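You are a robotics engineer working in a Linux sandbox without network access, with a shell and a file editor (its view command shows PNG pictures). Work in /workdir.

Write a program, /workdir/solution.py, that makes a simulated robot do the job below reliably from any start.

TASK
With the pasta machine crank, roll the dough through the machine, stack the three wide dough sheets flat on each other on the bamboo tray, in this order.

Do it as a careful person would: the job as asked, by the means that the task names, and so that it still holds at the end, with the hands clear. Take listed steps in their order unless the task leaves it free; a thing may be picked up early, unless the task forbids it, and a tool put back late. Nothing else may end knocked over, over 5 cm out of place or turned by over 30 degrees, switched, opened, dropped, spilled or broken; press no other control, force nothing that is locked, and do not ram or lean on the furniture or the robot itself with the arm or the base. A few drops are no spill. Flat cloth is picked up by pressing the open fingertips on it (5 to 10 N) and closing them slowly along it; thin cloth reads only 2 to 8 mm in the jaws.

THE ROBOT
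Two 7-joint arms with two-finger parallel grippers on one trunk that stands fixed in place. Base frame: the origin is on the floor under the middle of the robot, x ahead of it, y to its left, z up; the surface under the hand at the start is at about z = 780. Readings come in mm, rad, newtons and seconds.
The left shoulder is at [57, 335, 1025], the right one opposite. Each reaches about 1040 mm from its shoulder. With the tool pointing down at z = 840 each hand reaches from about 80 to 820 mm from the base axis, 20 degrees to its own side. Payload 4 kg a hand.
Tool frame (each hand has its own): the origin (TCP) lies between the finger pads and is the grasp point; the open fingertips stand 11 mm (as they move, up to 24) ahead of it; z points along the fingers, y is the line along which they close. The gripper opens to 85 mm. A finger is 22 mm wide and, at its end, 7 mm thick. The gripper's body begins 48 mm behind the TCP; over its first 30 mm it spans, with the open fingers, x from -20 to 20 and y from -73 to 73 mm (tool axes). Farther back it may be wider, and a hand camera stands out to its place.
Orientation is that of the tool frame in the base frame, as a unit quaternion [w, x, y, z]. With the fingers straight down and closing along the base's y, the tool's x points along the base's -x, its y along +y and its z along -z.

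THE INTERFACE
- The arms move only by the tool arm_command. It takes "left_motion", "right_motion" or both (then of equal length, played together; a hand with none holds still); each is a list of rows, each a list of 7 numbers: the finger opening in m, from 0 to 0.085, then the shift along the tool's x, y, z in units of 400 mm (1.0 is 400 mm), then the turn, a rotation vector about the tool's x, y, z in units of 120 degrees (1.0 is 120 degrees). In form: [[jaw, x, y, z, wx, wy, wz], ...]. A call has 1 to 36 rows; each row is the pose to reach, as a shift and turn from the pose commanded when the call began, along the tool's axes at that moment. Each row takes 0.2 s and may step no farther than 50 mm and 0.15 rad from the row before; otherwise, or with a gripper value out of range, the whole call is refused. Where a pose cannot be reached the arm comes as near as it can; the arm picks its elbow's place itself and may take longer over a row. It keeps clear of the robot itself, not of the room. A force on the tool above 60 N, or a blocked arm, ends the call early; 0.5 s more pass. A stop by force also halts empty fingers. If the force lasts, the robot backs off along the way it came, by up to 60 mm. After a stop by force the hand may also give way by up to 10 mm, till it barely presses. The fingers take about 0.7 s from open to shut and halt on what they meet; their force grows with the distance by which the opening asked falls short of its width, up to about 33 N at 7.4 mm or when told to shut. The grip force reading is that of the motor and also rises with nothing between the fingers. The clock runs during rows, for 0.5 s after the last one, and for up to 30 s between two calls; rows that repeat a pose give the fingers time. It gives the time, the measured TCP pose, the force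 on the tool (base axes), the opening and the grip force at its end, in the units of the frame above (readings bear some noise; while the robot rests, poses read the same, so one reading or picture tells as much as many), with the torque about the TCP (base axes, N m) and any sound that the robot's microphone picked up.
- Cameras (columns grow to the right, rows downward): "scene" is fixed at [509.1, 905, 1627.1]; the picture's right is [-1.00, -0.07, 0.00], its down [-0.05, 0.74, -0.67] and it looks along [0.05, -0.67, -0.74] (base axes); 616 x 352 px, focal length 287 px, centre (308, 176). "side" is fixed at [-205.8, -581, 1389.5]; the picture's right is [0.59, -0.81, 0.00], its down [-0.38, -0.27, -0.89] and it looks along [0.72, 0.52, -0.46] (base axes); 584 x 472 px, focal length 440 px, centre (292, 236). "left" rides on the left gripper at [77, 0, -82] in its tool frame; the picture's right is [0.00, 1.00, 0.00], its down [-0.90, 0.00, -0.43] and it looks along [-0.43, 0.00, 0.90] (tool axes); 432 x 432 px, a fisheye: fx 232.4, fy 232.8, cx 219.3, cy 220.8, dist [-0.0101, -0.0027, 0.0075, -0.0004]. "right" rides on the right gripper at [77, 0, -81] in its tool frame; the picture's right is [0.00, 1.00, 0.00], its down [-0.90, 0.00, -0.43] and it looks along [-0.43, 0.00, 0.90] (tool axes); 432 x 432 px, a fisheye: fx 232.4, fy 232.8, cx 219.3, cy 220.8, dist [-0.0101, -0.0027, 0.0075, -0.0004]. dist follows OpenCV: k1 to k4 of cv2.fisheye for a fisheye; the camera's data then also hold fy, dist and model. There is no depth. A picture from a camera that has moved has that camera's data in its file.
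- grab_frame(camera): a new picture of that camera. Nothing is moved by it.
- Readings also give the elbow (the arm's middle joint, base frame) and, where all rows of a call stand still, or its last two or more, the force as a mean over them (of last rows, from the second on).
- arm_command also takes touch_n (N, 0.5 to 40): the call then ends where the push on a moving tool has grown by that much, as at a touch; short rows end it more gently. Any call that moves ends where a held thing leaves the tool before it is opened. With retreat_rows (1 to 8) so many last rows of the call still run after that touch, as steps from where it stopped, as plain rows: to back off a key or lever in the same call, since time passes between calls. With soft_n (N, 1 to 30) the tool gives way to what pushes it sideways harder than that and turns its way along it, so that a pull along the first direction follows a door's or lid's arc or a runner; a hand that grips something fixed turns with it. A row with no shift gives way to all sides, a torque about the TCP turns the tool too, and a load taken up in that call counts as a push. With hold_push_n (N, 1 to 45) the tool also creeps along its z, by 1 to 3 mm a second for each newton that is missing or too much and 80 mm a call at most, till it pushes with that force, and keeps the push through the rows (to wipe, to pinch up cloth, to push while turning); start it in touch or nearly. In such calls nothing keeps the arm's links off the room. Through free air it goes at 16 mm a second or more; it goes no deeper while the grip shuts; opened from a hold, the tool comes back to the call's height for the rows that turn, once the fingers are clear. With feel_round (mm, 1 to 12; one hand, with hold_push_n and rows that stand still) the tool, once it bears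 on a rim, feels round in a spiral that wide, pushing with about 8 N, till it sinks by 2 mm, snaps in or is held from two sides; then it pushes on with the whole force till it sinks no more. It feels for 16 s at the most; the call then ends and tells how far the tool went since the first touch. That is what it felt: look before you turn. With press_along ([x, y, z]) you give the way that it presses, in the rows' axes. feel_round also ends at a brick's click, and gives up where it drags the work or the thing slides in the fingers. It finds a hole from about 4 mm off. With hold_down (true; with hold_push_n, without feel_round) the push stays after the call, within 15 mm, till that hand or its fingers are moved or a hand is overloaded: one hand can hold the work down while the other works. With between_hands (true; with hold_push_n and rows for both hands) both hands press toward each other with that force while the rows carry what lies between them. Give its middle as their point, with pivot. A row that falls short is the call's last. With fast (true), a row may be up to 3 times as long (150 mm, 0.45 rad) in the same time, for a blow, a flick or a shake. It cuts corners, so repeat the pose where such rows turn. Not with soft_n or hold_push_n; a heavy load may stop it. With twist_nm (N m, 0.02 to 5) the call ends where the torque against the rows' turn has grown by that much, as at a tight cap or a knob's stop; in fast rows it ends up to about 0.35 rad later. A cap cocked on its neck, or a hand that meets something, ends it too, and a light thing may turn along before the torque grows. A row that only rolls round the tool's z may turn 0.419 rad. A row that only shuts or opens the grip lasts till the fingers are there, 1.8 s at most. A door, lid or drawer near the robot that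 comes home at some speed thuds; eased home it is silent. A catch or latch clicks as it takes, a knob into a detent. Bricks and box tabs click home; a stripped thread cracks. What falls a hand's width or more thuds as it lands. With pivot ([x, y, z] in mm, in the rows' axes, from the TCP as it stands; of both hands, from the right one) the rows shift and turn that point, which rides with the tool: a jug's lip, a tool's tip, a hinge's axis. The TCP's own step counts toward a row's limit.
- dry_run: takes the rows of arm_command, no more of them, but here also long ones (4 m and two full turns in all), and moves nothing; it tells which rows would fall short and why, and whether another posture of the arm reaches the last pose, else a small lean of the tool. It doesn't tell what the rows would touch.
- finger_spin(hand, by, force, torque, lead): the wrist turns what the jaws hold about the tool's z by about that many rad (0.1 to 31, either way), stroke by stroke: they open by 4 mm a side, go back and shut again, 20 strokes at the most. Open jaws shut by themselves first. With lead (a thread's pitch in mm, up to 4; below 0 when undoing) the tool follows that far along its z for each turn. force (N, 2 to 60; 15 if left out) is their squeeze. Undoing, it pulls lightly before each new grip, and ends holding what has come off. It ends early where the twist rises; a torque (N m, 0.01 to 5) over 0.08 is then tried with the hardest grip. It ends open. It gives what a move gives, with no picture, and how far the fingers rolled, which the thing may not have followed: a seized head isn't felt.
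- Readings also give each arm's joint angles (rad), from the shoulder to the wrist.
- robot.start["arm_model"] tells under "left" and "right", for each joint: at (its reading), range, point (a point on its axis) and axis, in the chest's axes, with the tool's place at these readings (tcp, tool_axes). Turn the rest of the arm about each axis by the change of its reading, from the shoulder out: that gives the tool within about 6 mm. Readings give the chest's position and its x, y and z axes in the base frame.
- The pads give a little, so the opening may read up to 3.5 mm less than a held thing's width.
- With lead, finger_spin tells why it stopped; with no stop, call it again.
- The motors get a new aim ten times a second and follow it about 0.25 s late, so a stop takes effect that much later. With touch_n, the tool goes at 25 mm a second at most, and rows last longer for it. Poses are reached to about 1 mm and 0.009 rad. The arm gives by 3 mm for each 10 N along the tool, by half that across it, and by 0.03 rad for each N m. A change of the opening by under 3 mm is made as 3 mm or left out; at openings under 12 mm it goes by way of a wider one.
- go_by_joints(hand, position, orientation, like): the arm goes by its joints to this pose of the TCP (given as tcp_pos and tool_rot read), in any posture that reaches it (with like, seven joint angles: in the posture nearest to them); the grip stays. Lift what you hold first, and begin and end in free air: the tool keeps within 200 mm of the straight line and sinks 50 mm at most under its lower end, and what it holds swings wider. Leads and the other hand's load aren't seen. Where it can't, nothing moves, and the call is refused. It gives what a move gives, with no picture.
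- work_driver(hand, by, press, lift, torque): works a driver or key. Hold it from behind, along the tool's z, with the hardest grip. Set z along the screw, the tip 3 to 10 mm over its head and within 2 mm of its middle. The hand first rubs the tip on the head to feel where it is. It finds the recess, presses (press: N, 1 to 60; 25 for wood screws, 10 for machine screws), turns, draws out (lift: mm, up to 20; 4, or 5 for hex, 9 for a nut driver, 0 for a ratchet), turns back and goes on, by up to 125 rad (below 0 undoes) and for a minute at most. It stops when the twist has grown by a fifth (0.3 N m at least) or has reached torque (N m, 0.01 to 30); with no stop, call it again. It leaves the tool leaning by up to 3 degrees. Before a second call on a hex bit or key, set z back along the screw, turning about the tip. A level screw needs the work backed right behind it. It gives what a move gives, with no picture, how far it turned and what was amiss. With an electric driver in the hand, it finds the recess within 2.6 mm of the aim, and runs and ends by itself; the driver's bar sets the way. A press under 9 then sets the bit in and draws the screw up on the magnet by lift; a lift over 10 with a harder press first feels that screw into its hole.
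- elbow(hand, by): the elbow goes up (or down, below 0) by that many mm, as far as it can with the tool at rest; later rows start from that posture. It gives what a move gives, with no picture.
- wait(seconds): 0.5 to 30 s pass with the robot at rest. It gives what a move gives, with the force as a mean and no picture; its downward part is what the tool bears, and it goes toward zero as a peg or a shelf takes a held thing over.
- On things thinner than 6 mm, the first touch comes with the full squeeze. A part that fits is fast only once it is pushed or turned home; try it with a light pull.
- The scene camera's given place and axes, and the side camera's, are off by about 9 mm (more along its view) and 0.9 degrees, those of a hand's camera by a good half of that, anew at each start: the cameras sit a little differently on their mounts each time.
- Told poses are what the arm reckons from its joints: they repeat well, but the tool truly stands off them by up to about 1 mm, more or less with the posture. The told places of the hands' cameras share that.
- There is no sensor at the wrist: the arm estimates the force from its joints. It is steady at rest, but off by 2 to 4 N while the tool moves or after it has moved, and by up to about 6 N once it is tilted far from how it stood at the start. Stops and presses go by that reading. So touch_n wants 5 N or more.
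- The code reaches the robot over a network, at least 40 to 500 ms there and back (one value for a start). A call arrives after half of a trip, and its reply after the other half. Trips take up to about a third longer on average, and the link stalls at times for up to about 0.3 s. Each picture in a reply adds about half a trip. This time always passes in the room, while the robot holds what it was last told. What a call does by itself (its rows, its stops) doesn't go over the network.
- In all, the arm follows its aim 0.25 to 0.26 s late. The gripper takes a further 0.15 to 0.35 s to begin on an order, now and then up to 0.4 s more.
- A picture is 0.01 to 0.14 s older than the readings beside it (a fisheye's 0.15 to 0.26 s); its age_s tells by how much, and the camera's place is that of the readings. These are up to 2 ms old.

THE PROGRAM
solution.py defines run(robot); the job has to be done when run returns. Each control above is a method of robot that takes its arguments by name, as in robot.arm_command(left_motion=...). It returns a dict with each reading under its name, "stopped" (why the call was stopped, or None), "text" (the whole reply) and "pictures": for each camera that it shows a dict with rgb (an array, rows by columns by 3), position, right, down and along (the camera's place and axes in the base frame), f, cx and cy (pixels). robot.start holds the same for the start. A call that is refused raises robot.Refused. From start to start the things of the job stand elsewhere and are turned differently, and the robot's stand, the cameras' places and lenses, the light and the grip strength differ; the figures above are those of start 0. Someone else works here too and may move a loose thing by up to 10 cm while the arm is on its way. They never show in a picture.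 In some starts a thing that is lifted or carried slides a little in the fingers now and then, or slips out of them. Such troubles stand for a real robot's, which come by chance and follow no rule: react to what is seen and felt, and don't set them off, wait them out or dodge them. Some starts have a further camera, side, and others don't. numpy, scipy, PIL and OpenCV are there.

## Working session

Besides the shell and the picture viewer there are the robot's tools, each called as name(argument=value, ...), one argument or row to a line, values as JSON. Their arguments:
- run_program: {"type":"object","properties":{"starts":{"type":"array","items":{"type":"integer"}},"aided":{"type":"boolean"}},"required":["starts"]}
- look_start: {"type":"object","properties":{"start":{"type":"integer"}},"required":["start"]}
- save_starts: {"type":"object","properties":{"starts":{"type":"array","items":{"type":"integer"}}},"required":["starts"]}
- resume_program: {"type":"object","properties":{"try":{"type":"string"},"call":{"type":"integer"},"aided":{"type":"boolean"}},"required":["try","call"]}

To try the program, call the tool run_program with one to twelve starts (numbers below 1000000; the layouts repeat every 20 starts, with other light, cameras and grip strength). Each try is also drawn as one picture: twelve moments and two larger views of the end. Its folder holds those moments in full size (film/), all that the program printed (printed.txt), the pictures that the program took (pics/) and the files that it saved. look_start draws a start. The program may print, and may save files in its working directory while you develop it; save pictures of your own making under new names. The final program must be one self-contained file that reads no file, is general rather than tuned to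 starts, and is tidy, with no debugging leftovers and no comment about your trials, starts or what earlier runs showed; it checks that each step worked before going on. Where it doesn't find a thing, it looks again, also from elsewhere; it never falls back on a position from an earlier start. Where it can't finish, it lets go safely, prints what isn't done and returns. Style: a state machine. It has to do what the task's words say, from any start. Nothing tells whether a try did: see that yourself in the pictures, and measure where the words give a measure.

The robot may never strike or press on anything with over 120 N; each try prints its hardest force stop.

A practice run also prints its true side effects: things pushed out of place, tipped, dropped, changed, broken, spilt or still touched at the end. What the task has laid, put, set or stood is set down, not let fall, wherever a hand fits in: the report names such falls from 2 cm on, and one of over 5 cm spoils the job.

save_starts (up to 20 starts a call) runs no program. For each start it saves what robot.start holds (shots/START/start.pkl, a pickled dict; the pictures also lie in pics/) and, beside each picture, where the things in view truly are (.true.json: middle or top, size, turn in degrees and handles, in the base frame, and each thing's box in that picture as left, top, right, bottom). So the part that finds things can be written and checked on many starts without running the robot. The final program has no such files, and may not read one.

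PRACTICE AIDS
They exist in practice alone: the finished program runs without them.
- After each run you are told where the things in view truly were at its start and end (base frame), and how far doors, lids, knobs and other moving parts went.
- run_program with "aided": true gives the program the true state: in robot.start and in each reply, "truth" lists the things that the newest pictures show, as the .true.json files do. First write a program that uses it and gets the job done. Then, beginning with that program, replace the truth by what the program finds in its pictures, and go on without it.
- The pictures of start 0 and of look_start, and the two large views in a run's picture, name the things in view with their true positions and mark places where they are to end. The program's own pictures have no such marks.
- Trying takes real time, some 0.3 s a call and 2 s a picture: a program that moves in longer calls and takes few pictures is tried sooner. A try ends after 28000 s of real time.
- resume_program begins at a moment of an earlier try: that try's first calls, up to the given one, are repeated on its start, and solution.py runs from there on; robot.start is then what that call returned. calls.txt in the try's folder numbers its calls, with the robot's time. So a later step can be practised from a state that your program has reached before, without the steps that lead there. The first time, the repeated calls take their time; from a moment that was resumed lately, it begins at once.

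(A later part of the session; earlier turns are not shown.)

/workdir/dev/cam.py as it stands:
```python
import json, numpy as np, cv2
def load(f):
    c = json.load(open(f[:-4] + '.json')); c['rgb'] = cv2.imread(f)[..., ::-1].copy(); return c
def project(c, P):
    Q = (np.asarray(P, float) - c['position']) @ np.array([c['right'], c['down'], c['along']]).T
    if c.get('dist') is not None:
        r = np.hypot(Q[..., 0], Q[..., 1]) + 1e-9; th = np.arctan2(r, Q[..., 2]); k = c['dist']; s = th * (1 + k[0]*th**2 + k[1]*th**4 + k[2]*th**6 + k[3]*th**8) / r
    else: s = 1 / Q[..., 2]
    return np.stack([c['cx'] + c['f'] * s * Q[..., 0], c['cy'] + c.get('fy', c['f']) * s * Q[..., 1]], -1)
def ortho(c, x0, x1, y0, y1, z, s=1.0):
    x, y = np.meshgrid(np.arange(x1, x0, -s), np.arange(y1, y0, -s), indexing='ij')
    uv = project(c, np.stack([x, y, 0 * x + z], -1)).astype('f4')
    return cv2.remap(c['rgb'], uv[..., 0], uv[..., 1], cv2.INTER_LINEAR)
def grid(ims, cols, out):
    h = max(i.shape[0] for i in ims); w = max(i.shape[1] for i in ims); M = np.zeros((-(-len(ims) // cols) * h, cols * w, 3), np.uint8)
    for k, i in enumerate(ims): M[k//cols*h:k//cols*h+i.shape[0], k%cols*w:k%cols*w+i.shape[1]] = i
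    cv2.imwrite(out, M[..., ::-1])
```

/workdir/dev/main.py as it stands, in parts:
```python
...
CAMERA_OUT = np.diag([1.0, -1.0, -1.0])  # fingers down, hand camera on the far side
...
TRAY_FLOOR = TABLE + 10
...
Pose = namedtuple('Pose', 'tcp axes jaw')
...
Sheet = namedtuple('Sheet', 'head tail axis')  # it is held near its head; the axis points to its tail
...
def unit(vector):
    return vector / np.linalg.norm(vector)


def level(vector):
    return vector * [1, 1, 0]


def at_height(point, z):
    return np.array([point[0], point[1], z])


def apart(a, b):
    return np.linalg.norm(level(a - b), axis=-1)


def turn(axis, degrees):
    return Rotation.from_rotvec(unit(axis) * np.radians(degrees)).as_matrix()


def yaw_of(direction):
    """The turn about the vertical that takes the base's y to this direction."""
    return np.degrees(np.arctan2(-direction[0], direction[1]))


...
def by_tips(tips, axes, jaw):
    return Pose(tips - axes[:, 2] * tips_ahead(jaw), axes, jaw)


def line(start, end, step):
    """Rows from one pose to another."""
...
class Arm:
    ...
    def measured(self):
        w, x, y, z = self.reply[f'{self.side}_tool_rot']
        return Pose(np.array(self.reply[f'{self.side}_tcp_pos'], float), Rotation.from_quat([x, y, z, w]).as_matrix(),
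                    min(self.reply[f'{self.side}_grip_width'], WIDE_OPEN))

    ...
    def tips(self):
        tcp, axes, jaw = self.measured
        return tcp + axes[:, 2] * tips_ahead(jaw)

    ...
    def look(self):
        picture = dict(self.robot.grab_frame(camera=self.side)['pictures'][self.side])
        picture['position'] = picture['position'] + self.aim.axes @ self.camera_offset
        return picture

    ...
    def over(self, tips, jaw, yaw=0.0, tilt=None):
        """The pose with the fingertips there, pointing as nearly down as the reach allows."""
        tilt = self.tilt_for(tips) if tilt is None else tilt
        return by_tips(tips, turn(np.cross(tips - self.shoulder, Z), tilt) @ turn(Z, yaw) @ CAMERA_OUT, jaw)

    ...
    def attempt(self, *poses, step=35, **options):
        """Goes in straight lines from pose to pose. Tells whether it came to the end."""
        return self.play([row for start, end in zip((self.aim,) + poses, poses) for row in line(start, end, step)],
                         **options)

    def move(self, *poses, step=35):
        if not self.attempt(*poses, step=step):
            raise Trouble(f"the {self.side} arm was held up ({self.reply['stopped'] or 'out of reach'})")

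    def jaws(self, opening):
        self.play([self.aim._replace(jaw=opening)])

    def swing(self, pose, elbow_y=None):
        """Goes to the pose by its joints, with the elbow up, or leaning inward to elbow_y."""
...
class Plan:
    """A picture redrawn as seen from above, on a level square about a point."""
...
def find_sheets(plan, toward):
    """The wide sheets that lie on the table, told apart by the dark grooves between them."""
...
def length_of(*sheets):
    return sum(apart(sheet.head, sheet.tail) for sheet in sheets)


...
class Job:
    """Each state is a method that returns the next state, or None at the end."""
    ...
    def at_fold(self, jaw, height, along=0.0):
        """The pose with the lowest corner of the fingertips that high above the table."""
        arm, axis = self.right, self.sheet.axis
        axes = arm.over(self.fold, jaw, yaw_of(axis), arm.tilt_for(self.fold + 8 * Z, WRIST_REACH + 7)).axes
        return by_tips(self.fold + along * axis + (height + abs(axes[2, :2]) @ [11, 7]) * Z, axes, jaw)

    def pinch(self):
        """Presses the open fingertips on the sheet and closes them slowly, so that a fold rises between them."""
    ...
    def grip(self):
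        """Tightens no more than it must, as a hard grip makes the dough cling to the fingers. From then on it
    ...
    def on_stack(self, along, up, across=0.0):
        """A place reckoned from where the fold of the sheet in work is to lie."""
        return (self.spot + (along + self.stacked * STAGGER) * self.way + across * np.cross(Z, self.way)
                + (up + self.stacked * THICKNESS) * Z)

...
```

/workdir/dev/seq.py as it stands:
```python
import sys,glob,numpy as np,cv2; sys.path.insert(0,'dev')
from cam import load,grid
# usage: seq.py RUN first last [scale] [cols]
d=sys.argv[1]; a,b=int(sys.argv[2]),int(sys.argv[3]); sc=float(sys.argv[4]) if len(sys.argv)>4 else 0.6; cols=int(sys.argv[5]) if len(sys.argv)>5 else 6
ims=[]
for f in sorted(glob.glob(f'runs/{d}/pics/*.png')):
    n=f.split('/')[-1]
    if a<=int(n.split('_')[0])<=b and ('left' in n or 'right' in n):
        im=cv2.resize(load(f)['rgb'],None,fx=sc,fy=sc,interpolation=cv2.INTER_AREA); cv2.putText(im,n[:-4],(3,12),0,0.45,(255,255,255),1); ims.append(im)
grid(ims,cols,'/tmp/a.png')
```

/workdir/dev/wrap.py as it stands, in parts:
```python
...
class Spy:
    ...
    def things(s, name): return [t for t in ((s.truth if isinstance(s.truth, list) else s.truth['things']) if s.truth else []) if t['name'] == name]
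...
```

run_program(
  starts=[121,165,172],
  aided=true,
)

```text
start 121: the program ran to its end; ended at 21 s after 10 calls; force stops 0; side effects: dough sheet is still touched; picture: runs/046_start121/film.png
truly, at the start (base frame, mm): pasta machine crank middle [503.0, -495.0, 871.0], turned to -0.0 degrees (shut 0.0, open 360.0); flattened dough piece middle [532.0, -547.0, 901.0]; dough sheet middle [804.0, -276.0, 782.0]; dough sheet middle [740.0, -286.0, 782.0]; dough sheet middle [676.0, -285.0, 782.0]; bamboo tray middle [636.0, 440.0, 796.0], turned -83.0 degrees; dough lump middle [616.0, 74.0, 827.0]; floury dough bowl middle [608.0, 58.0, 827.0], turned -90.0 degrees; purple spatula middle [522.0, -296.0, 784.0], turned -151.0 degrees; plain roller middle [566.0, -548.0, 880.0], turned to -0.0 degrees (shut 0.0, open 360.0); dough ball middle [797.0, 105.0, 797.0]; rested dough strip middle [778.0, 315.0, 791.0], its own corners [[694.0, 323.0, 791.0], [697.0, 295.0, 791.0], [862.0, 308.0, 790.0], [860.0, 337.0, 791.0]], 100% lying open; dough ball middle [811.0, 57.0, 797.0]; thickness dial middle [668.0, -536.0, 880.0], turned to 45.0 degrees (shut 0.0, open 270.0); left wide noodle roller middle [563.0, -600.0, 887.0], turned to 0.0 degrees (shut 0.0, open 360.0); rested dough strip middle [785.0, 354.0, 791.0], its own corners [[709.0, 359.0, 791.0], [713.0, 333.0, 790.0], [860.0, 350.0, 790.0], [857.0, 376.0, 790.0]], 100% lying open
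truly, at the end (base frame, mm): pasta machine crank middle [503.0, -495.0, 871.0], turned to -0.0 degrees (shut 0.0, open 360.0); flattened dough piece middle [532.0, -547.0, 901.0]; dough sheet middle [804.0, -276.0, 782.0]; dough sheet middle [740.0, -286.0, 782.0]; dough sheet middle [675.0, -279.0, 782.0]; bamboo tray middle [636.0, 440.0, 796.0], turned -83.0 degrees; purple spatula middle [522.0, -296.0, 784.0], turned -151.0 degrees; thickness dial middle [668.0, -536.0, 880.0], turned to 45.0 degrees (shut 0.0, open 270.0); dough lump middle [616.0, 74.0, 827.0]; floury dough bowl middle [608.0, 58.0, 827.0], turned -90.0 degrees; baking powder tub middle [750.0, -585.0, 835.0], turned 100.0 degrees; baking powder lid middle [750.0, -585.0, 884.0], turned 100.0 degrees; blue plastic basin middle [814.0, -586.0, 829.0], turned -90.0 degrees; dough ball middle [864.0, -93.0, 795.0]; left wide noodle roller middle [563.0, -600.0, 887.0], turned to 0.0 degrees (shut 0.0, open 360.0); margarine tub middle [865.0, -563.0, 826.0], turned -65.0 degrees
truly, parts that move: pasta machine crank turns from 0 (shut) to 360 (open) degrees: -0 at the start, -0 to -0 on the way, -0 at the end; plain roller turns from 0 (shut) to 360 (open) degrees: -0 at the start, -0 to -0 on the way, -0 at the end; thickness dial turns from 0 (shut) to 270 (open) degrees: 45 at the start, 45 to 45 on the way, 45 at the end; left wide noodle roller turns from 0 (shut) to 360 (open) degrees: 0 at the start, 0 to 0 on the way, 0 at the end; right wide noodle roller turns from 0 (shut) to 360 (open) degrees: 0 at the start, 0 to 0 on the way, 0 at the end; left fine noodle roller turns from 0 (shut) to 360 (open) degrees: 0 at the start, 0 to 0 on the way, 0 at the end

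start 165: the program ran to its end; ended at 20 s after 10 calls; force stops 0; side effects: dough sheet is still touched; picture: runs/046_start165/film.png
truly, at the start (base frame, mm): pasta machine crank middle [503.0, -595.0, 871.0], turned to -0.0 degrees (shut 0.0, open 360.0); flattened dough piece middle [532.0, -647.0, 901.0]; dough sheet middle [804.0, -376.0, 782.0]; dough sheet middle [740.0, -386.0, 782.0]; dough sheet middle [676.0, -385.0, 782.0]; bamboo tray middle [678.0, 338.0, 796.0], turned -87.0 degrees; dough lump middle [616.0, -26.0, 827.0]; floury dough bowl middle [608.0, -42.0, 827.0], turned -90.0 degrees; purple spatula middle [522.0, -396.0, 784.0], turned -151.0 degrees; plain roller middle [566.0, -648.0, 880.0], turned to -0.0 degrees (shut 0.0, open 360.0); dough ball middle [797.0, 5.0, 797.0]; left wide noodle roller middle [563.0, -700.0, 887.0], turned to 0.0 degrees (shut 0.0, open 360.0); thickness dial middle [668.0, -636.0, 880.0], turned to 45.0 degrees (shut 0.0, open 270.0)
truly, at the end (base frame, mm): pasta machine crank middle [503.0, -595.0, 871.0], turned to -0.0 degrees (shut 0.0, open 360.0); flattened dough piece middle [532.0, -647.0, 901.0]; dough sheet middle [804.0, -376.0, 782.0]; dough sheet middle [740.0, -386.0, 782.0]; dough sheet middle [674.0, -378.0, 782.0]; bamboo tray middle [678.0, 338.0, 796.0], turned -87.0 degrees; purple spatula middle [522.0, -396.0, 784.0], turned -151.0 degrees; thickness dial middle [668.0, -636.0, 880.0], turned to 45.0 degrees (shut 0.0, open 270.0); pepper packet middle [813.0, -626.0, 820.0]; plain roller middle [566.0, -648.0, 880.0], turned to -0.0 degrees (shut 0.0, open 360.0); baking powder tub middle [750.0, -685.0, 835.0], turned 100.0 degrees; baking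 powder lid middle [750.0, -685.0, 884.0], turned 100.0 degrees; dough lump middle [616.0, -26.0, 827.0]; floury dough bowl middle [608.0, -42.0, 827.0], turned -90.0 degrees; blue plastic basin middle [814.0, -686.0, 829.0], turned -90.0 degrees; dough ball middle [864.0, -193.0, 795.0]
truly, parts that move: pasta machine crank turns from 0 (shut) to 360 (open) degrees: -0 at the start, -0 to -0 on the way, -0 at the end; plain roller turns from 0 (shut) to 360 (open) degrees: -0 at the start, -0 to -0 on the way, -0 at the end; left wide noodle roller turns from 0 (shut) to 360 (open) degrees: 0 at the start, 0 to 0 on the way, 0 at the end; thickness dial turns from 0 (shut) to 270 (open) degrees: 45 at the start, 45 to 45 on the way, 45 at the end

start 172: the program ran to its end; ended at 20 s after 10 calls; force stops 0; side effects: dough sheet is still touched; picture: runs/046_start172/film.png
truly, at the start (base frame, mm): pasta machine crank middle [503.0, -495.0, 871.0], turned to -0.0 degrees (shut 0.0, open 360.0); flattened dough piece middle [532.0, -547.0, 901.0]; dough sheet middle [804.0, -276.0, 782.0]; dough sheet middle [740.0, -286.0, 782.0]; dough sheet middle [676.0, -285.0, 782.0]; bamboo tray middle [695.0, 449.0, 796.0], turned -97.0 degrees; purple spatula middle [522.0, -296.0, 784.0], turned -151.0 degrees; dough lump middle [616.0, 74.0, 827.0]; floury dough bowl middle [608.0, 58.0, 827.0], turned -90.0 degrees; plain roller middle [566.0, -548.0, 880.0], turned to -0.0 degrees (shut 0.0, open 360.0)
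truly, at the end (base frame, mm): pasta machine crank middle [503.0, -495.0, 871.0], turned to -0.0 degrees (shut 0.0, open 360.0); flattened dough piece middle [532.0, -547.0, 901.0]; dough sheet middle [804.0, -276.0, 782.0]; dough sheet middle [740.0, -286.0, 782.0]; dough sheet middle [674.0, -278.0, 782.0]; bamboo tray middle [695.0, 449.0, 796.0], turned -97.0 degrees; purple spatula middle [522.0, -296.0, 784.0], turned -151.0 degrees; thickness dial middle [668.0, -536.0, 880.0], turned to 45.0 degrees (shut 0.0, open 270.0); plain roller middle [566.0, -548.0, 880.0], turned to -0.0 degrees (shut 0.0, open 360.0); baking powder tub middle [750.0, -585.0, 835.0], turned 100.0 degrees; baking powder lid middle [750.0, -585.0, 884.0], turned 100.0 degrees; dough ball middle [864.0, -93.0, 795.0]; blue plastic basin middle [814.0, -586.0, 829.0], turned -90.0 degrees; margarine tub middle [865.0, -563.0, 826.0], turned -65.0 degrees; margarine lid middle [865.0, -563.0, 866.0], turned -65.0 degrees; right wide noodle roller middle [562.0, -617.0, 887.0], turned to 0.0 degrees (shut 0.0, open 360.0)
truly, parts that move: pasta machine crank turns from 0 (shut) to 360 (open) degrees: -0 at the start, -0 to -0 on the way, -0 at the end; plain roller turns from 0 (shut) to 360 (open) degrees: -0 at the start, -0 to -0 on the way, -0 at the end; thickness dial turns from 0 (shut) to 270 (open) degrees: 45 at the start, 45 to 45 on the way, 45 at the end; right wide noodle roller turns from 0 (shut) to 360 (open) degrees: 0 at the start, 0 to 0 on the way, 0 at the end; left fine noodle roller turns from 0 (shut) to 360 (open) degrees: 0 at the start, 0 to 0 on the way, 0 at the end; right fine noodle roller turns from 0 (shut) to 360 (open) degrees: 0 at the start, 0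 to 0 on the way, 0 at the end
```

```bash
cd /workdir && cp dev/main.py solution.py; for r in runs/046_*; do tr -s ' \n' < $r/printed.txt | cut -c1-500; done
```

```text
['stopped', 'text', 'every row is in reach', 'truth', 'pictures'] every row is in reach
pinch 6.1/0.9 
[5.8] time: 20.9
left_tcp_pos: [518.6, 162.6, 1032.3]
left_tool_rot: [0.001, -0.001, 1.0, 0.0]
left_wrist_force: [-0.4, 0.7, 1.5]
left_moment: [-0.08, -0.06, -0.15]
left_grip_width: 85.3
left_grasp_force: 0.0
left_joint angles: [-0.059, 0.534, -0.7, 1.314, 0.339, 1.412, 2.517]
left_elbow: [269.9, 349.1, 1
2.0:1.7/18.4 Traceback (most recent call last):
 File "solution.py", line 971, in run
 try: run_(robot)
 ~~~~^^^^^^^
 File "solution.py", line 997, in run_
 a.jaws(12.5); trace(g)
 ~~~~~^^^
 File "solution.py", line 986, in trace
 cur = (r['right_grip_width'], r['right_grasp_force'])
 ~^^^^^^^^^^^^^^^^^^^^
KeyError: 'right_grip_width'
 
['stopped', 'text', 'every row is in reach', 'truth', 'pictures'] every row is in reach
pinch 5.3/0.9 
[5.8] time: 19.9
left_tcp_pos: [451.5, 91.4, 1041.1]
left_tool_rot: [0.0, -0.001, 1.0, 0.0]
left_wrist_force: [0.0, 0.4, 0.3]
left_moment: [0.0, 0.04, -0.16]
left_grip_width: 85.1
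left_grasp_force: 0.1
left_joint angles: [0.244, 0.408, -0.457, 1.405, 0.18, 1.37, 2.435]
left_elbow: [221.0, 295.9, 1412.0]
r
1.2:3.6/3.4 Traceback (most recent call last):
 File "solution.py", line 971, in run
 try: run_(robot)
 ~~~~^^^^^^^
 File "solution.py", line 997, in run_
 a.jaws(12.5); trace(g)
 ~~~~~^^^
 File "solution.py", line 986, in trace
 cur = (r['right_grip_width'], r['right_grasp_force'])
 ~^^^^^^^^^^^^^^^^^^^^
KeyError: 'right_grip_width'
 
['stopped', 'text', 'every row is in reach', 'truth', 'pictures'] every row is in reach
pinch 4.8/1.3 
[5.8] time: 20.0
left_tcp_pos: [423.3, 180.0, 1093.7]
left_tool_rot: [0.0, 0.0, 1.0, 0.001]
left_wrist_force: [1.7, -0.4, -0.6]
left_moment: [0.08, 0.25, -0.05]
left_grip_width: 85.2
left_grasp_force: 0.1
left_joint angles: [-0.077, 0.244, -0.611, 1.471, 0.141, 1.471, 2.609]
left_elbow: [156.8, 344.0, 143
1.2:4.4/2.4 Traceback (most recent call last):
 File "solution.py", line 971, in run
 try: run_(robot)
 ~~~~^^^^^^^
 File "solution.py", line 997, in run_
 a.jaws(12.5); trace(g)
 ~~~~~^^^
 File "solution.py", line 986, in trace
 cur = (r['right_grip_width'], r['right_grasp_force'])
 ~^^^^^^^^^^^^^^^^^^^^
KeyError: 'right_grip_width'
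 
```

```bash
cd /workdir && cat > dev/e24.py <<'E'

def inspect(j, robot, sgn):
    """lift the hooked sheet and show the finger (sgn: +1 = the finger toward base +y) to the left camera"""
    a, l = j.right, j.left
    P = np.array([560, -150, 1080.])
    def rp(yaw):
        axes = turn(Z, yaw) @ CAMERA_OUT
        return by_tips(P - sgn * 46 * (turn(Z, yaw) @ Y), axes, 85)
    a.move(a.over(at_height(a.tips, 1080), 85), rp(0), step=45)
    return P, rp
def run(robot):
    try: run_(robot)
    except Exception: print(traceback.format_exc()[-600:])
    raise SystemExit('probe only')
def run_(robot):
    robot = Spy(robot); j = Job(robot); a, l = j.right, j.left
    print('w', a.measured.jaw, a.squeeze, 'tips', a.tips, 'z', a.aim.axes[:, 2] * 57.3)
    fold = at_height(a.tips, 780)
    P = np.array([560, -150, 1080.])
    zt = unit(np.array([0.35, -1, -0.15])); xt = unit(np.cross(zt, Z)) * -1; axes = np.column_stack([xt, np.cross(zt, xt), zt])
    l.swing(Pose(P + 12 * Z - axes @ [87, 0, 40], axes, 85)); l.jaws(10)
    a.jaws(24); a.move(a.over(fold + 55 * Z, 24), step=12); a.look()
    S = min(robot.things('dough sheet'), key=lambda t: apart(np.array(t['centre']), fold)); print('top', S['top_z'])
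    if S['top_z'] < 822: return
    P, rp = inspect(j, robot, 1)
    for yaw in (0, 45, 90, 135, -45, -90, -135):
        if a.attempt(rp(yaw / 2), rp(yaw), rp(yaw), step=45): l.look()
E
cat dev/main.py dev/wrap.py dev/e24.py > solution.py; sed -n 130,150p runs/041_start135/calls.txt | tr '\n' ';'
```

```text
130 312.1 s grab_frame;131 313.8 s arm_command;132 314.1 s grab_frame;133 315.9 s arm_command;134 316.1 s grab_frame;135 317.9 s arm_command;136 319.1 s arm_command;137 320.8 s arm_command;138 324.6 s arm_command;139 325.8 s arm_command;140 326.0 s grab_frame;141 329.8 s arm_command;142 330.0 s grab_frame;143 331.5 s arm_command;144 332.9 s arm_command;145 334.4 s arm_command;146 337.4 s arm_command;147 344.0 s arm_command;148 347.8 s arm_command;149 349.1 s arm_command;150 352.0 s arm_command;
```

resume_program(
  try="041_start135",
  call=142,
  aided=true,
)

```text
start 135: the program crashed; ended at 342 s after 5 calls; force stops 0; side effects: none; picture: runs/047_start135/film.png
truly, at the start (base frame, mm): pasta machine crank middle [503.0, -495.0, 871.0], turned to -0.0 degrees (shut 0.0, open 360.0); flattened dough piece middle [532.0, -547.0, 901.0]; dough sheet middle [804.0, -276.0, 782.0]; dough sheet middle [740.0, -285.0, 782.0]; dough sheet middle [676.0, -285.0, 782.0]; bamboo tray middle [723.0, 479.0, 796.0], turned -90.0 degrees; dough lump middle [616.0, 74.0, 827.0]; floury dough bowl middle [608.0, 58.0, 827.0], turned -90.0 degrees; purple spatula middle [522.0, -296.0, 784.0], turned -151.0 degrees; plain roller middle [566.0, -548.0, 880.0], turned to -0.0 degrees (shut 0.0, open 360.0)
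truly, at the end (base frame, mm): pasta machine crank middle [503.0, -495.0, 872.0], turned to 720.8 degrees (shut 0.0, open 360.0); flattened dough piece middle [541.0, -461.0, 789.0]; dough sheet middle [804.0, -271.0, 782.0]; dough sheet middle [597.0, 422.0, 795.0]; dough sheet middle [595.0, 426.0, 792.0]; bamboo tray middle [723.0, 479.0, 796.0], turned -90.0 degrees; dough ball middle [864.0, -93.0, 795.0]; dough ball middle [910.0, -85.0, 795.0]; margarine lid middle [865.0, -562.0, 866.0], turned -65.0 degrees; thickness dial middle [668.0, -536.0, 880.0], turned to 45.0 degrees (shut 0.0, open 270.0); blue plastic basin middle [814.0, -586.0, 829.0], turned -90.0 degrees; purple spatula middle [522.0, -296.0, 784.0], turned -151.0 degrees; baking powder tub middle [750.0, -585.0, 835.0], turned 100.0 degrees; baking powder lid middle [750.0, -585.0, 884.0], turned 100.0 degrees; dough ball middle [862.0, -39.0, 795.0]; dough ball middle [909.0, -37.0, 796.0]
truly, parts that move: pasta machine crank turns from 0 (shut) to 360 (open) degrees: -0 at the start, -0 to 720.8 on the way, 720.8 at the end; plain roller turns from 0 (shut) to 360 (open) degrees: -0 at the start, -0 to 720.8 on the way, 720.8 at the end; right wide noodle roller turns from 0 (shut) to 360 (open) degrees: 0 at the start, 0 to 0 on the way, 0 at the end; left fine noodle roller turns from 0 (shut) to 360 (open) degrees: 0 at the start, 0 to 0 on the way, 0 at the end; right fine noodle roller turns from 0 (shut) to 360 (open) degrees: 0 at the start, 0 to 0 on the way, 0 at the end; thickness dial turns from 0 (shut) to 270 (open) degrees: 45 at the start, 44.9 to 45 on the way, 45 at the end
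w 5.6 0.7 tips [ 805.  -311.5  782.2] z [  3.3   0.3 -57.2]
top 790.0
probe only
```

```bash
cd /workdir && cp dev/main.py solution.py; ls runs/047_*/pics
```

```text
176_left.json
176_left.png
182_right.json
182_right.png
```

```bash
cd /workdir && cat > dev/res3.py <<'E'

def resumed(robot, stacked):
    j = Job(robot); j.stacked = stacked; j.rolled = True
    j.way = unit(level(j.left.aim.axes[:, 0])); j.spot = np.zeros(3)
    j.spot = at_height(j.left.tips - j.on_stack(-20, 150, 210), TRAY_FLOOR)
    j.fold = at_height(j.right.tips, 780); axis = unit(level(-j.right.aim.axes[:, 1])); head = j.fold - 58 * axis
    j.sheet = Sheet(head, head + LENGTH * axis, axis); j.right.aim = j.at_fold(8, 3.5)
    j.tray_view = robot.start['pictures']['left']
    return j
def inspect(j, sgn=1):
    a, l = j.right, j.left; yaw0 = yaw_of(j.way)
    P = np.array([470, 130, 1100.])
    def rp(yaw): return by_tips(P - sgn * 46 * (turn(Z, yaw) @ Y), turn(Z, yaw) @ CAMERA_OUT, 85)
    zt = unit(np.array([0.0, -1, -0.15])); xt = unit(np.cross(zt, Z)) * -1; axes = np.column_stack([xt, np.cross(zt, xt), zt])
    a.jaws(85); a.look(); a.move(a.over(j.on_stack(0, 200), 85, yaw0), rp(0), step=45)
    l.jaws(10); l.swing(Pose(P + 12 * Z - axes @ [87, 0, 45], axes, 10))
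    for yaw in (0, 45, 90, 135, -45, -90, -135):
        if a.attempt(rp(yaw / 2), rp(yaw), rp(yaw), step=45): l.look()
def run(robot):
    try: run_(Spy(robot))
    except Exception: print(traceback.format_exc()[-600:])
    raise SystemExit('probe only')
E
cat > dev/e25.py <<'E'
LENGTH = 187
def run_(robot):
    j = resumed(robot, 2); a = j.right; state = j.grip
    while state.__name__ not in ('flatten', 'strip_fingers', 'find_sheet', 'regrip'):
        n = state.__name__; state = state(); print(n, f'{a.measured.jaw}/{a.squeeze}', end=' ')
    if state.__name__ == 'strip_fingers': inspect(j)
E
python3 - <<'E'
import sys; sys.path.insert(0,'dev')
from cam import load
import main as m, numpy as np, glob
for f in sorted(glob.glob('runs/041_start135/pics/16*_right.png')):
    p=load(f); pl=m.Plan(p,np.array([800,-280,782.5]),260); print(f,[(s.head.round(),round(m.length_of(s),1)) for s in m.find_sheets(pl,m.Y)])
E
```

```text
runs/041_start135/pics/163_right.png [(array([ 804., -371.,  780.]), np.float64(195.8))]
runs/041_start135/pics/165_right.png [(array([ 804., -371.,  780.]), np.float64(195.0))]
```

```bash
cd /workdir && sed -i 's/LENGTH = 187/LENGTH = 195.8/' dev/e25.py && cat dev/main.py dev/wrap.py dev/res3.py dev/e25.py > solution.py
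```

```text
(no output)
```

resume_program(
  try="041_start135",
  call=142,
  aided=true,
)

```text
start 135: the program crashed; ended at 382 s after 25 calls; force stops 0; side effects: none; picture: runs/048_start135/film.png
truly, at the start (base frame, mm): pasta machine crank middle [503.0, -495.0, 871.0], turned to -0.0 degrees (shut 0.0, open 360.0); flattened dough piece middle [532.0, -547.0, 901.0]; dough sheet middle [804.0, -276.0, 782.0]; dough sheet middle [740.0, -285.0, 782.0]; dough sheet middle [676.0, -285.0, 782.0]; bamboo tray middle [723.0, 479.0, 796.0], turned -90.0 degrees; dough lump middle [616.0, 74.0, 827.0]; floury dough bowl middle [608.0, 58.0, 827.0], turned -90.0 degrees; purple spatula middle [522.0, -296.0, 784.0], turned -151.0 degrees; plain roller middle [566.0, -548.0, 880.0], turned to -0.0 degrees (shut 0.0, open 360.0)
truly, at the end (base frame, mm): pasta machine crank middle [503.0, -495.0, 872.0], turned to 720.8 degrees (shut 0.0, open 360.0); flattened dough piece middle [541.0, -461.0, 789.0]; dough sheet middle [431.0, 23.0, 786.0]; dough sheet middle [597.0, 421.0, 795.0]; dough sheet middle [595.0, 425.0, 792.0]; bamboo tray middle [723.0, 479.0, 796.0], turned -90.0 degrees; dough lump middle [616.0, 74.0, 827.0]; floury dough bowl middle [608.0, 58.0, 827.0], turned -90.0 degrees
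truly, parts that move: pasta machine crank turns from 0 (shut) to 360 (open) degrees: -0 at the start, -0 to 720.8 on the way, 720.8 at the end; plain roller turns from 0 (shut) to 360 (open) degrees: -0 at the start, -0 to -0 on the way, -0 at the end; thickness dial turns from 0 (shut) to 270 (open) degrees: 45 at the start, 45 to 45 on the way, 45 at the end
[5.8]4.5/3.4 grip 4.5/2.3 lift 4.5/1.5 carry 4.0/1.6 lay 19.5/0.1 lifted221 withdraw 20.0/1.0 probe only
```

```bash
cd /workdir && cp dev/main.py solution.py; ls runs/048_*/pics
```

```text
177_left.json
177_left.png
187_left.json
187_left.png
189_right.json
189_right.png
194_left.json
194_left.png
197_left.json
197_left.png
201_left.json
201_left.png
203_left.json
203_left.png
```

```bash
cd /workdir && python3 dev/seq.py 048_start135 187 197 1.0 4; python3 -c "
import cv2,numpy as np
a=cv2.imread('/tmp/a.png'); cv2.imwrite('/tmp/a.png',(255*(a/255.)**0.7).astype(np.uint8))"
```

```text
(no output)
```

View /tmp/a.png

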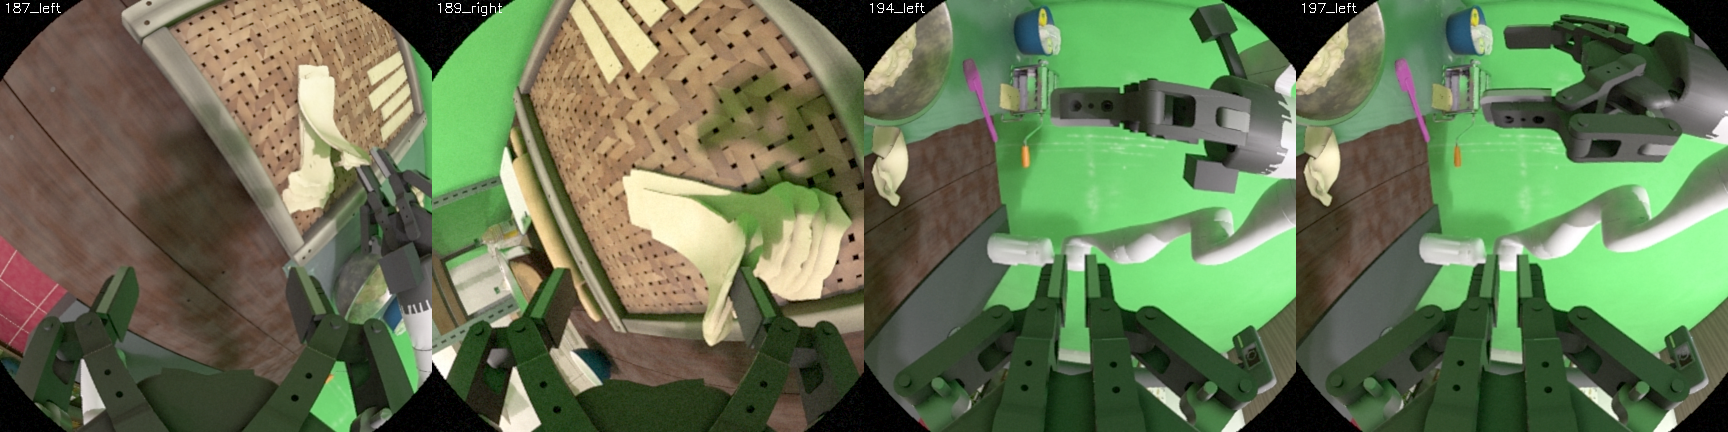

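```bash
cd /workdir && python3 -c "
import cv2,numpy as np
a=cv2.resize(cv2.imread('runs/048_start135/pics/189_right.png')[230:370,230:380],None,fx=4,fy=4,interpolation=cv2.INTER_CUBIC)
b=cv2.resize(cv2.imread('runs/048_start135/pics/187_left.png')[130:200,325:405],None,fx=8,fy=8,interpolation=cv2.INTER_CUBIC)
im=np.hstack([a,b]); im=(255*(im/255.)**0.7).astype(np.uint8); cv2.imwrite('/tmp/a.png',im)"; cat runs/048_start135/calls.txt | tail -26 | head -14 | tr '\n' ';'
```

```text
142 330.0 s grab_frame;143 331.5 s arm_command;144 332.9 s arm_command;145 334.4 s arm_command;146 337.4 s arm_command;147 344.0 s arm_command;148 347.8 s arm_command;149 349.1 s arm_command;150 351.7 s arm_command;151 352.0 s grab_frame;152 353.9 s arm_command;153 354.2 s grab_frame;154 357.3 s arm_command;155 359.3 s arm_command;
```

View /tmp/a.png

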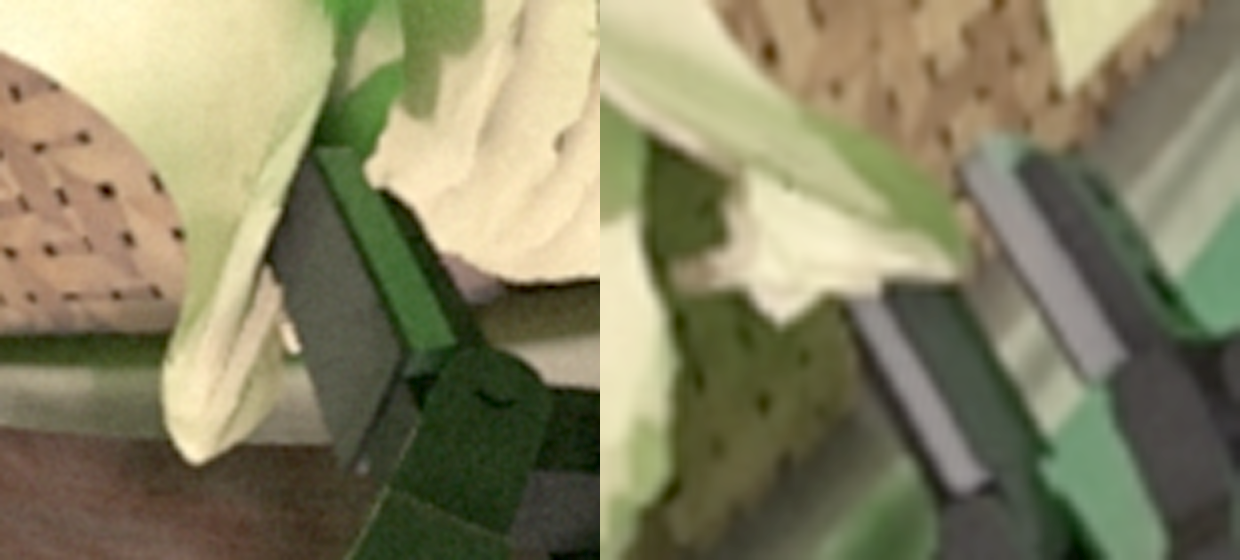

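```bash
cd /workdir && cat > dev/e26.py <<'E'
LENGTH = 195.8
def run_(robot):
    j = resumed(robot, 2); a = j.right
    def top():
        a.look(); return min(robot.things('dough sheet'), key=lambda t: apart(np.array(t['centre']), j.fold))['top_z'] - 780
    print('F', a.reply['right_wrist_force'], a.tips[2], a.measured.tcp[2] - a.aim.tcp[2])
    j.grip(); print('F', a.reply['right_wrist_force'], a.tips[2], a.measured.tcp[2] - a.aim.tcp[2])
    a.move(j.at_fold(a.aim.jaw, 10), step=3)
    a.jaws(20); a.move(a.over(j.fold + 45 * Z, 20), step=12); print('top', top())
E
cat dev/main.py dev/wrap.py dev/res3.py dev/e26.py > solution.py
```

```text
(no output)
```

resume_program(
  try="041_start135",
  call=142,
  aided=true,
)

```text
start 135: the program crashed; ended at 339 s after 7 calls; force stops 0; side effects: dough sheet is still touched; picture: runs/049_start135/film.png
truly, at the start (base frame, mm): pasta machine crank middle [503.0, -495.0, 871.0], turned to -0.0 degrees (shut 0.0, open 360.0); flattened dough piece middle [532.0, -547.0, 901.0]; dough sheet middle [804.0, -276.0, 782.0]; dough sheet middle [740.0, -285.0, 782.0]; dough sheet middle [676.0, -285.0, 782.0]; bamboo tray middle [723.0, 479.0, 796.0], turned -90.0 degrees; dough lump middle [616.0, 74.0, 827.0]; floury dough bowl middle [608.0, 58.0, 827.0], turned -90.0 degrees; purple spatula middle [522.0, -296.0, 784.0], turned -151.0 degrees; plain roller middle [566.0, -548.0, 880.0], turned to -0.0 degrees (shut 0.0, open 360.0)
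truly, at the end (base frame, mm): pasta machine crank middle [503.0, -495.0, 872.0], turned to 720.8 degrees (shut 0.0, open 360.0); flattened dough piece middle [541.0, -461.0, 789.0]; dough sheet middle [800.0, -273.0, 798.0]; dough sheet middle [597.0, 422.0, 795.0]; dough sheet middle [595.0, 426.0, 792.0]; bamboo tray middle [723.0, 479.0, 796.0], turned -90.0 degrees; dough ball middle [864.0, -93.0, 795.0]; dough ball middle [910.0, -85.0, 795.0]; margarine lid middle [865.0, -562.0, 866.0], turned -65.0 degrees; thickness dial middle [668.0, -536.0, 880.0], turned to 45.0 degrees (shut 0.0, open 270.0); purple spatula middle [522.0, -296.0, 784.0], turned -151.0 degrees; blue plastic basin middle [814.0, -586.0, 829.0], turned -90.0 degrees; baking powder lid middle [750.0, -585.0, 884.0], turned 100.0 degrees; dough ball middle [862.0, -39.0, 795.0]; dough ball middle [909.0, -37.0, 796.0]; tapioca flour middle [816.0, -612.0, 829.0]
truly, parts that move: pasta machine crank turns from 0 (shut) to 360 (open) degrees: -0 at the start, -0 to 720.8 on the way, 720.8 at the end; plain roller turns from 0 (shut) to 360 (open) degrees: -0 at the start, -0 to -0 on the way, -0 at the end; thickness dial turns from 0 (shut) to 270 (open) degrees: 45 at the start, 45 to 45 on the way, 45 at the end
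F [-0.6, 1.0, 4.5] 782.2046822620497 -2.016303800280184
[5.8]4.5/3.4 F [-0.6, 1.3, 4.5] 782.1359455565723 -2.116303800280207
top 58.0
probe only
```

```bash
cd /workdir && python3 - <<'E'
s=open('dev/e26.py').read()
s=s.replace("    j.grip();","    a.move(j.at_fold(8, 7), step=3); j.grip();").replace("a.aim.jaw, 10)","a.aim.jaw, 30), j.at_fold(a.aim.jaw, 30)").replace("    a.jaws(20);","    print('held', top(), a.squeeze); a.move(j.at_fold(a.aim.jaw, 10), step=6); a.jaws(20);")
open('dev/e26.py','w').write(s)
E
cat dev/main.py dev/wrap.py dev/res3.py dev/e26.py > solution.py
```

```text
(no output)
```

resume_program(
  try="041_start135",
  call=142,
  aided=true,
)

```text
start 135: the program crashed; ended at 361 s after 18 calls; force stops 0; side effects: dough sheet is still touched; picture: runs/050_start135/film.png
truly, at the start (base frame, mm): pasta machine crank middle [503.0, -495.0, 871.0], turned to -0.0 degrees (shut 0.0, open 360.0); flattened dough piece middle [532.0, -547.0, 901.0]; dough sheet middle [804.0, -276.0, 782.0]; dough sheet middle [740.0, -285.0, 782.0]; dough sheet middle [676.0, -285.0, 782.0]; bamboo tray middle [723.0, 479.0, 796.0], turned -90.0 degrees; dough lump middle [616.0, 74.0, 827.0]; floury dough bowl middle [608.0, 58.0, 827.0], turned -90.0 degrees; purple spatula middle [522.0, -296.0, 784.0], turned -151.0 degrees; plain roller middle [566.0, -548.0, 880.0], turned to -0.0 degrees (shut 0.0, open 360.0)
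truly, at the end (base frame, mm): pasta machine crank middle [503.0, -495.0, 872.0], turned to 720.8 degrees (shut 0.0, open 360.0); flattened dough piece middle [541.0, -461.0, 789.0]; dough sheet middle [803.0, -276.0, 797.0]; dough sheet middle [597.0, 422.0, 795.0]; dough sheet middle [595.0, 426.0, 792.0]; bamboo tray middle [723.0, 479.0, 796.0], turned -90.0 degrees; dough ball middle [864.0, -93.0, 795.0]; dough ball middle [910.0, -85.0, 795.0]; margarine lid middle [865.0, -562.0, 866.0], turned -65.0 degrees; thickness dial middle [668.0, -536.0, 880.0], turned to 45.0 degrees (shut 0.0, open 270.0); purple spatula middle [522.0, -296.0, 784.0], turned -151.0 degrees; blue plastic basin middle [814.0, -586.0, 829.0], turned -90.0 degrees; dough ball middle [862.0, -39.0, 795.0]; baking powder lid middle [750.0, -585.0, 884.0], turned 100.0 degrees; dough ball middle [909.0, -37.0, 796.0]; tapioca flour middle [816.0, -612.0, 829.0]
truly, parts that move: pasta machine crank turns from 0 (shut) to 360 (open) degrees: -0 at the start, -0 to 720.8 on the way, 720.8 at the end; plain roller turns from 0 (shut) to 360 (open) degrees: -0 at the start, -0 to -0 on the way, -0 at the end; thickness dial turns from 0 (shut) to 270 (open) degrees: 45 at the start, 45 to 45 on the way, 45 at the end
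F [-0.6, 1.0, 4.5] 782.2046822620497 -2.016303800280184
[5.8]5.6/0.4 [5.0]0.0/16.1 [4.3]1.6/0.0 [3.7]2.9/0.0 [3.7]4.0/0.1 F [-0.5, 0.1, 0.9] 783.9421542288446 -3.8163038002802523
held 44.0 0.1
top 56.0
probe only
```

```bash
cd /workdir && cp dev/main.py solution.py; python3 - <<'E'
import re,glob,numpy as np,cv2
im=np.full((700,1400,3),255,np.uint8)
P=[]
for f in sorted(glob.glob('runs/*/printed.txt')):
    n=int(f[5:8])
    if n<23 or n in (27,36): continue
    for a,w,g in re.findall(r'\[(\d\.\d)\](\d+\.\d)/(\d+\.\d)',open(f).read()): P.append((float(a),float(w),float(g)))
rng=np.random.default_rng(0)
for k,(lo,hi) in enumerate(((5.5,7),(4.4,5.4),(2,4.3))):
    x0=20+k*460
    for t in range(-4,3):
        x=int(x0+(t+4.5)*60); cv2.line(im,(x,20),(x,660),(200,200,200)); cv2.putText(im,str(t),(x-8,680),0,0.5,(0,0,0))
    for g in range(0,11):
        y=660-g*60; cv2.line(im,(x0,y),(x0+420,y),(200,200,200)); cv2.putText(im,str(g),(x0-15,y),0,0.4,(0,0,0))
    cv2.putText(im,f'asked {lo}-{hi}',(x0+150,15),0,0.5,(0,0,0))
    for a,w,g in P:
        if lo<=a<=hi: cv2.circle(im,(int(x0+(w-a+4.5+rng.uniform(-.04,.04))*60),int(660-min(g,10.5)*60)),3,(200,0,0) if w<6 else (0,0,220),-1)
cv2.imwrite('/tmp/a.png',im)
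E
grep -oh "pinch [0-9./]*" runs/037_*/printed.txt | sed 's/pinch //' | tr '\n' ' '
```

```text
6.8/1.2 7.1/0.8 6.5/1.5 3.8/4.7 4.5/2.1 7.7/0.4 6.7/0.4 7.2/1.1 6.4/1.1 6.7/1.5 6.7/1.2 6.4/1.4 5.2/2.3 7.2/0.7 5.6/0.8 7.7/0.9 6.8/1.0 5.3/0.6 6.7/0.8 5.6/1.7 5.9/1.1 6.1/1.2 7.2/1.3 4.5/2.2 3.1/4.9 5.5/1.4 6.0/1.0 7.5/1.9 7.5/0.1 7.5/0.8 7.3/0.8 7.5/0.6 7.3/0.8 5.9/1.4 5.9/1.1 6.7/0.5 
```

View /tmp/a.png

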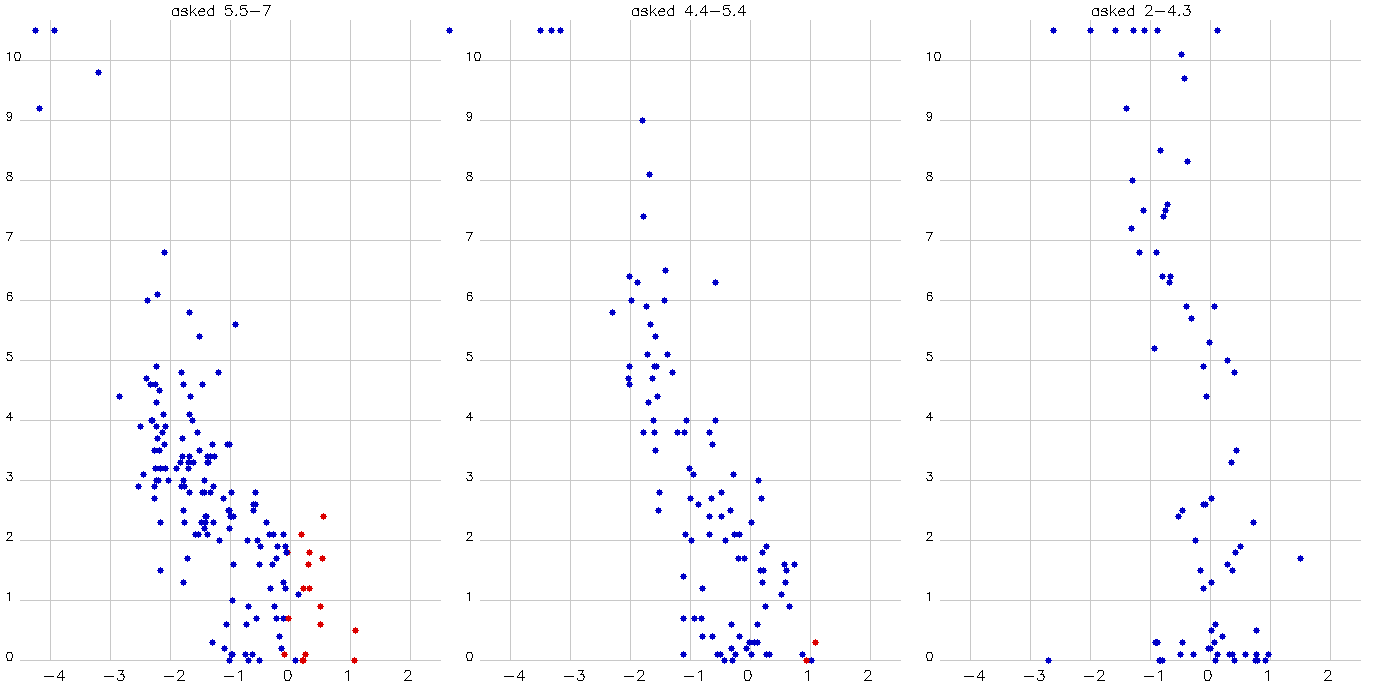

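```bash
cd /workdir && cat > dev/e27.py <<'E'

def run(robot):
    try: run_(robot)
    except Exception: print(traceback.format_exc()[-600:])
    print(' ' * 2500)
def run_(robot):
    robot = Spy(robot); j = Job(robot); a = j.right; Arm.jaws = _jaws; T0 = time.time()
    n = int(robot.start['left_tcp_pos'][1])
    xs = sorted(t['centre'][0] for t in robot.things('dough sheet')); a.swing(a.over(np.array([600, -330, 1000.]), 85))
    wg = lambda: f'{a.measured.jaw}/{a.squeeze}'
    for i in range(3):
        S = lambda: min(robot.things('dough sheet'), key=lambda t: abs(t['centre'][0] - xs[i]))
        c = np.array(S()['corners']); c = c[np.argsort(c[:, 1])]
        head = at_height(c[:2].mean(0) - 5 * Y, 780); j.sheet = Sheet(head, head + 190 * Y, Y); j.fold = head + 58 * Y
        j.pinch(); v = n % 3; n += 1; gap = (9, 13, 20)[v]
        print(f'\ngap{gap} F{a.reply["right_wrist_force"][2]} h{a.tips[2]-780:.1f}', end=' ')
        a.move(j.at_fold(8, 6), step=3); a.jaws(12); a.jaws(0); print(wg(), end=' ')
        a.move(j.at_fold(0, 11), step=3); a.jaws(gap); a.look(); c0 = np.array(S()['centre'])
        p = a.aim; a.move(p._replace(tcp=p.tcp - 50 * X), step=6); a.look(); c1 = np.array(S()['centre'])
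        p = a.aim; a.move(p._replace(tcp=p.tcp + 35 * Z), step=12); a.look()
        print('moved', (c1 - c0)[:2], 'top', S()['top_z'] - 780, end=' ')
        if S()['top_z'] > 822: print('STUCK'); return
        if time.time() - T0 > 700: return
E
cat dev/main.py dev/wrap.py dev/e27.py > solution.py
```

```text
(no output)
```

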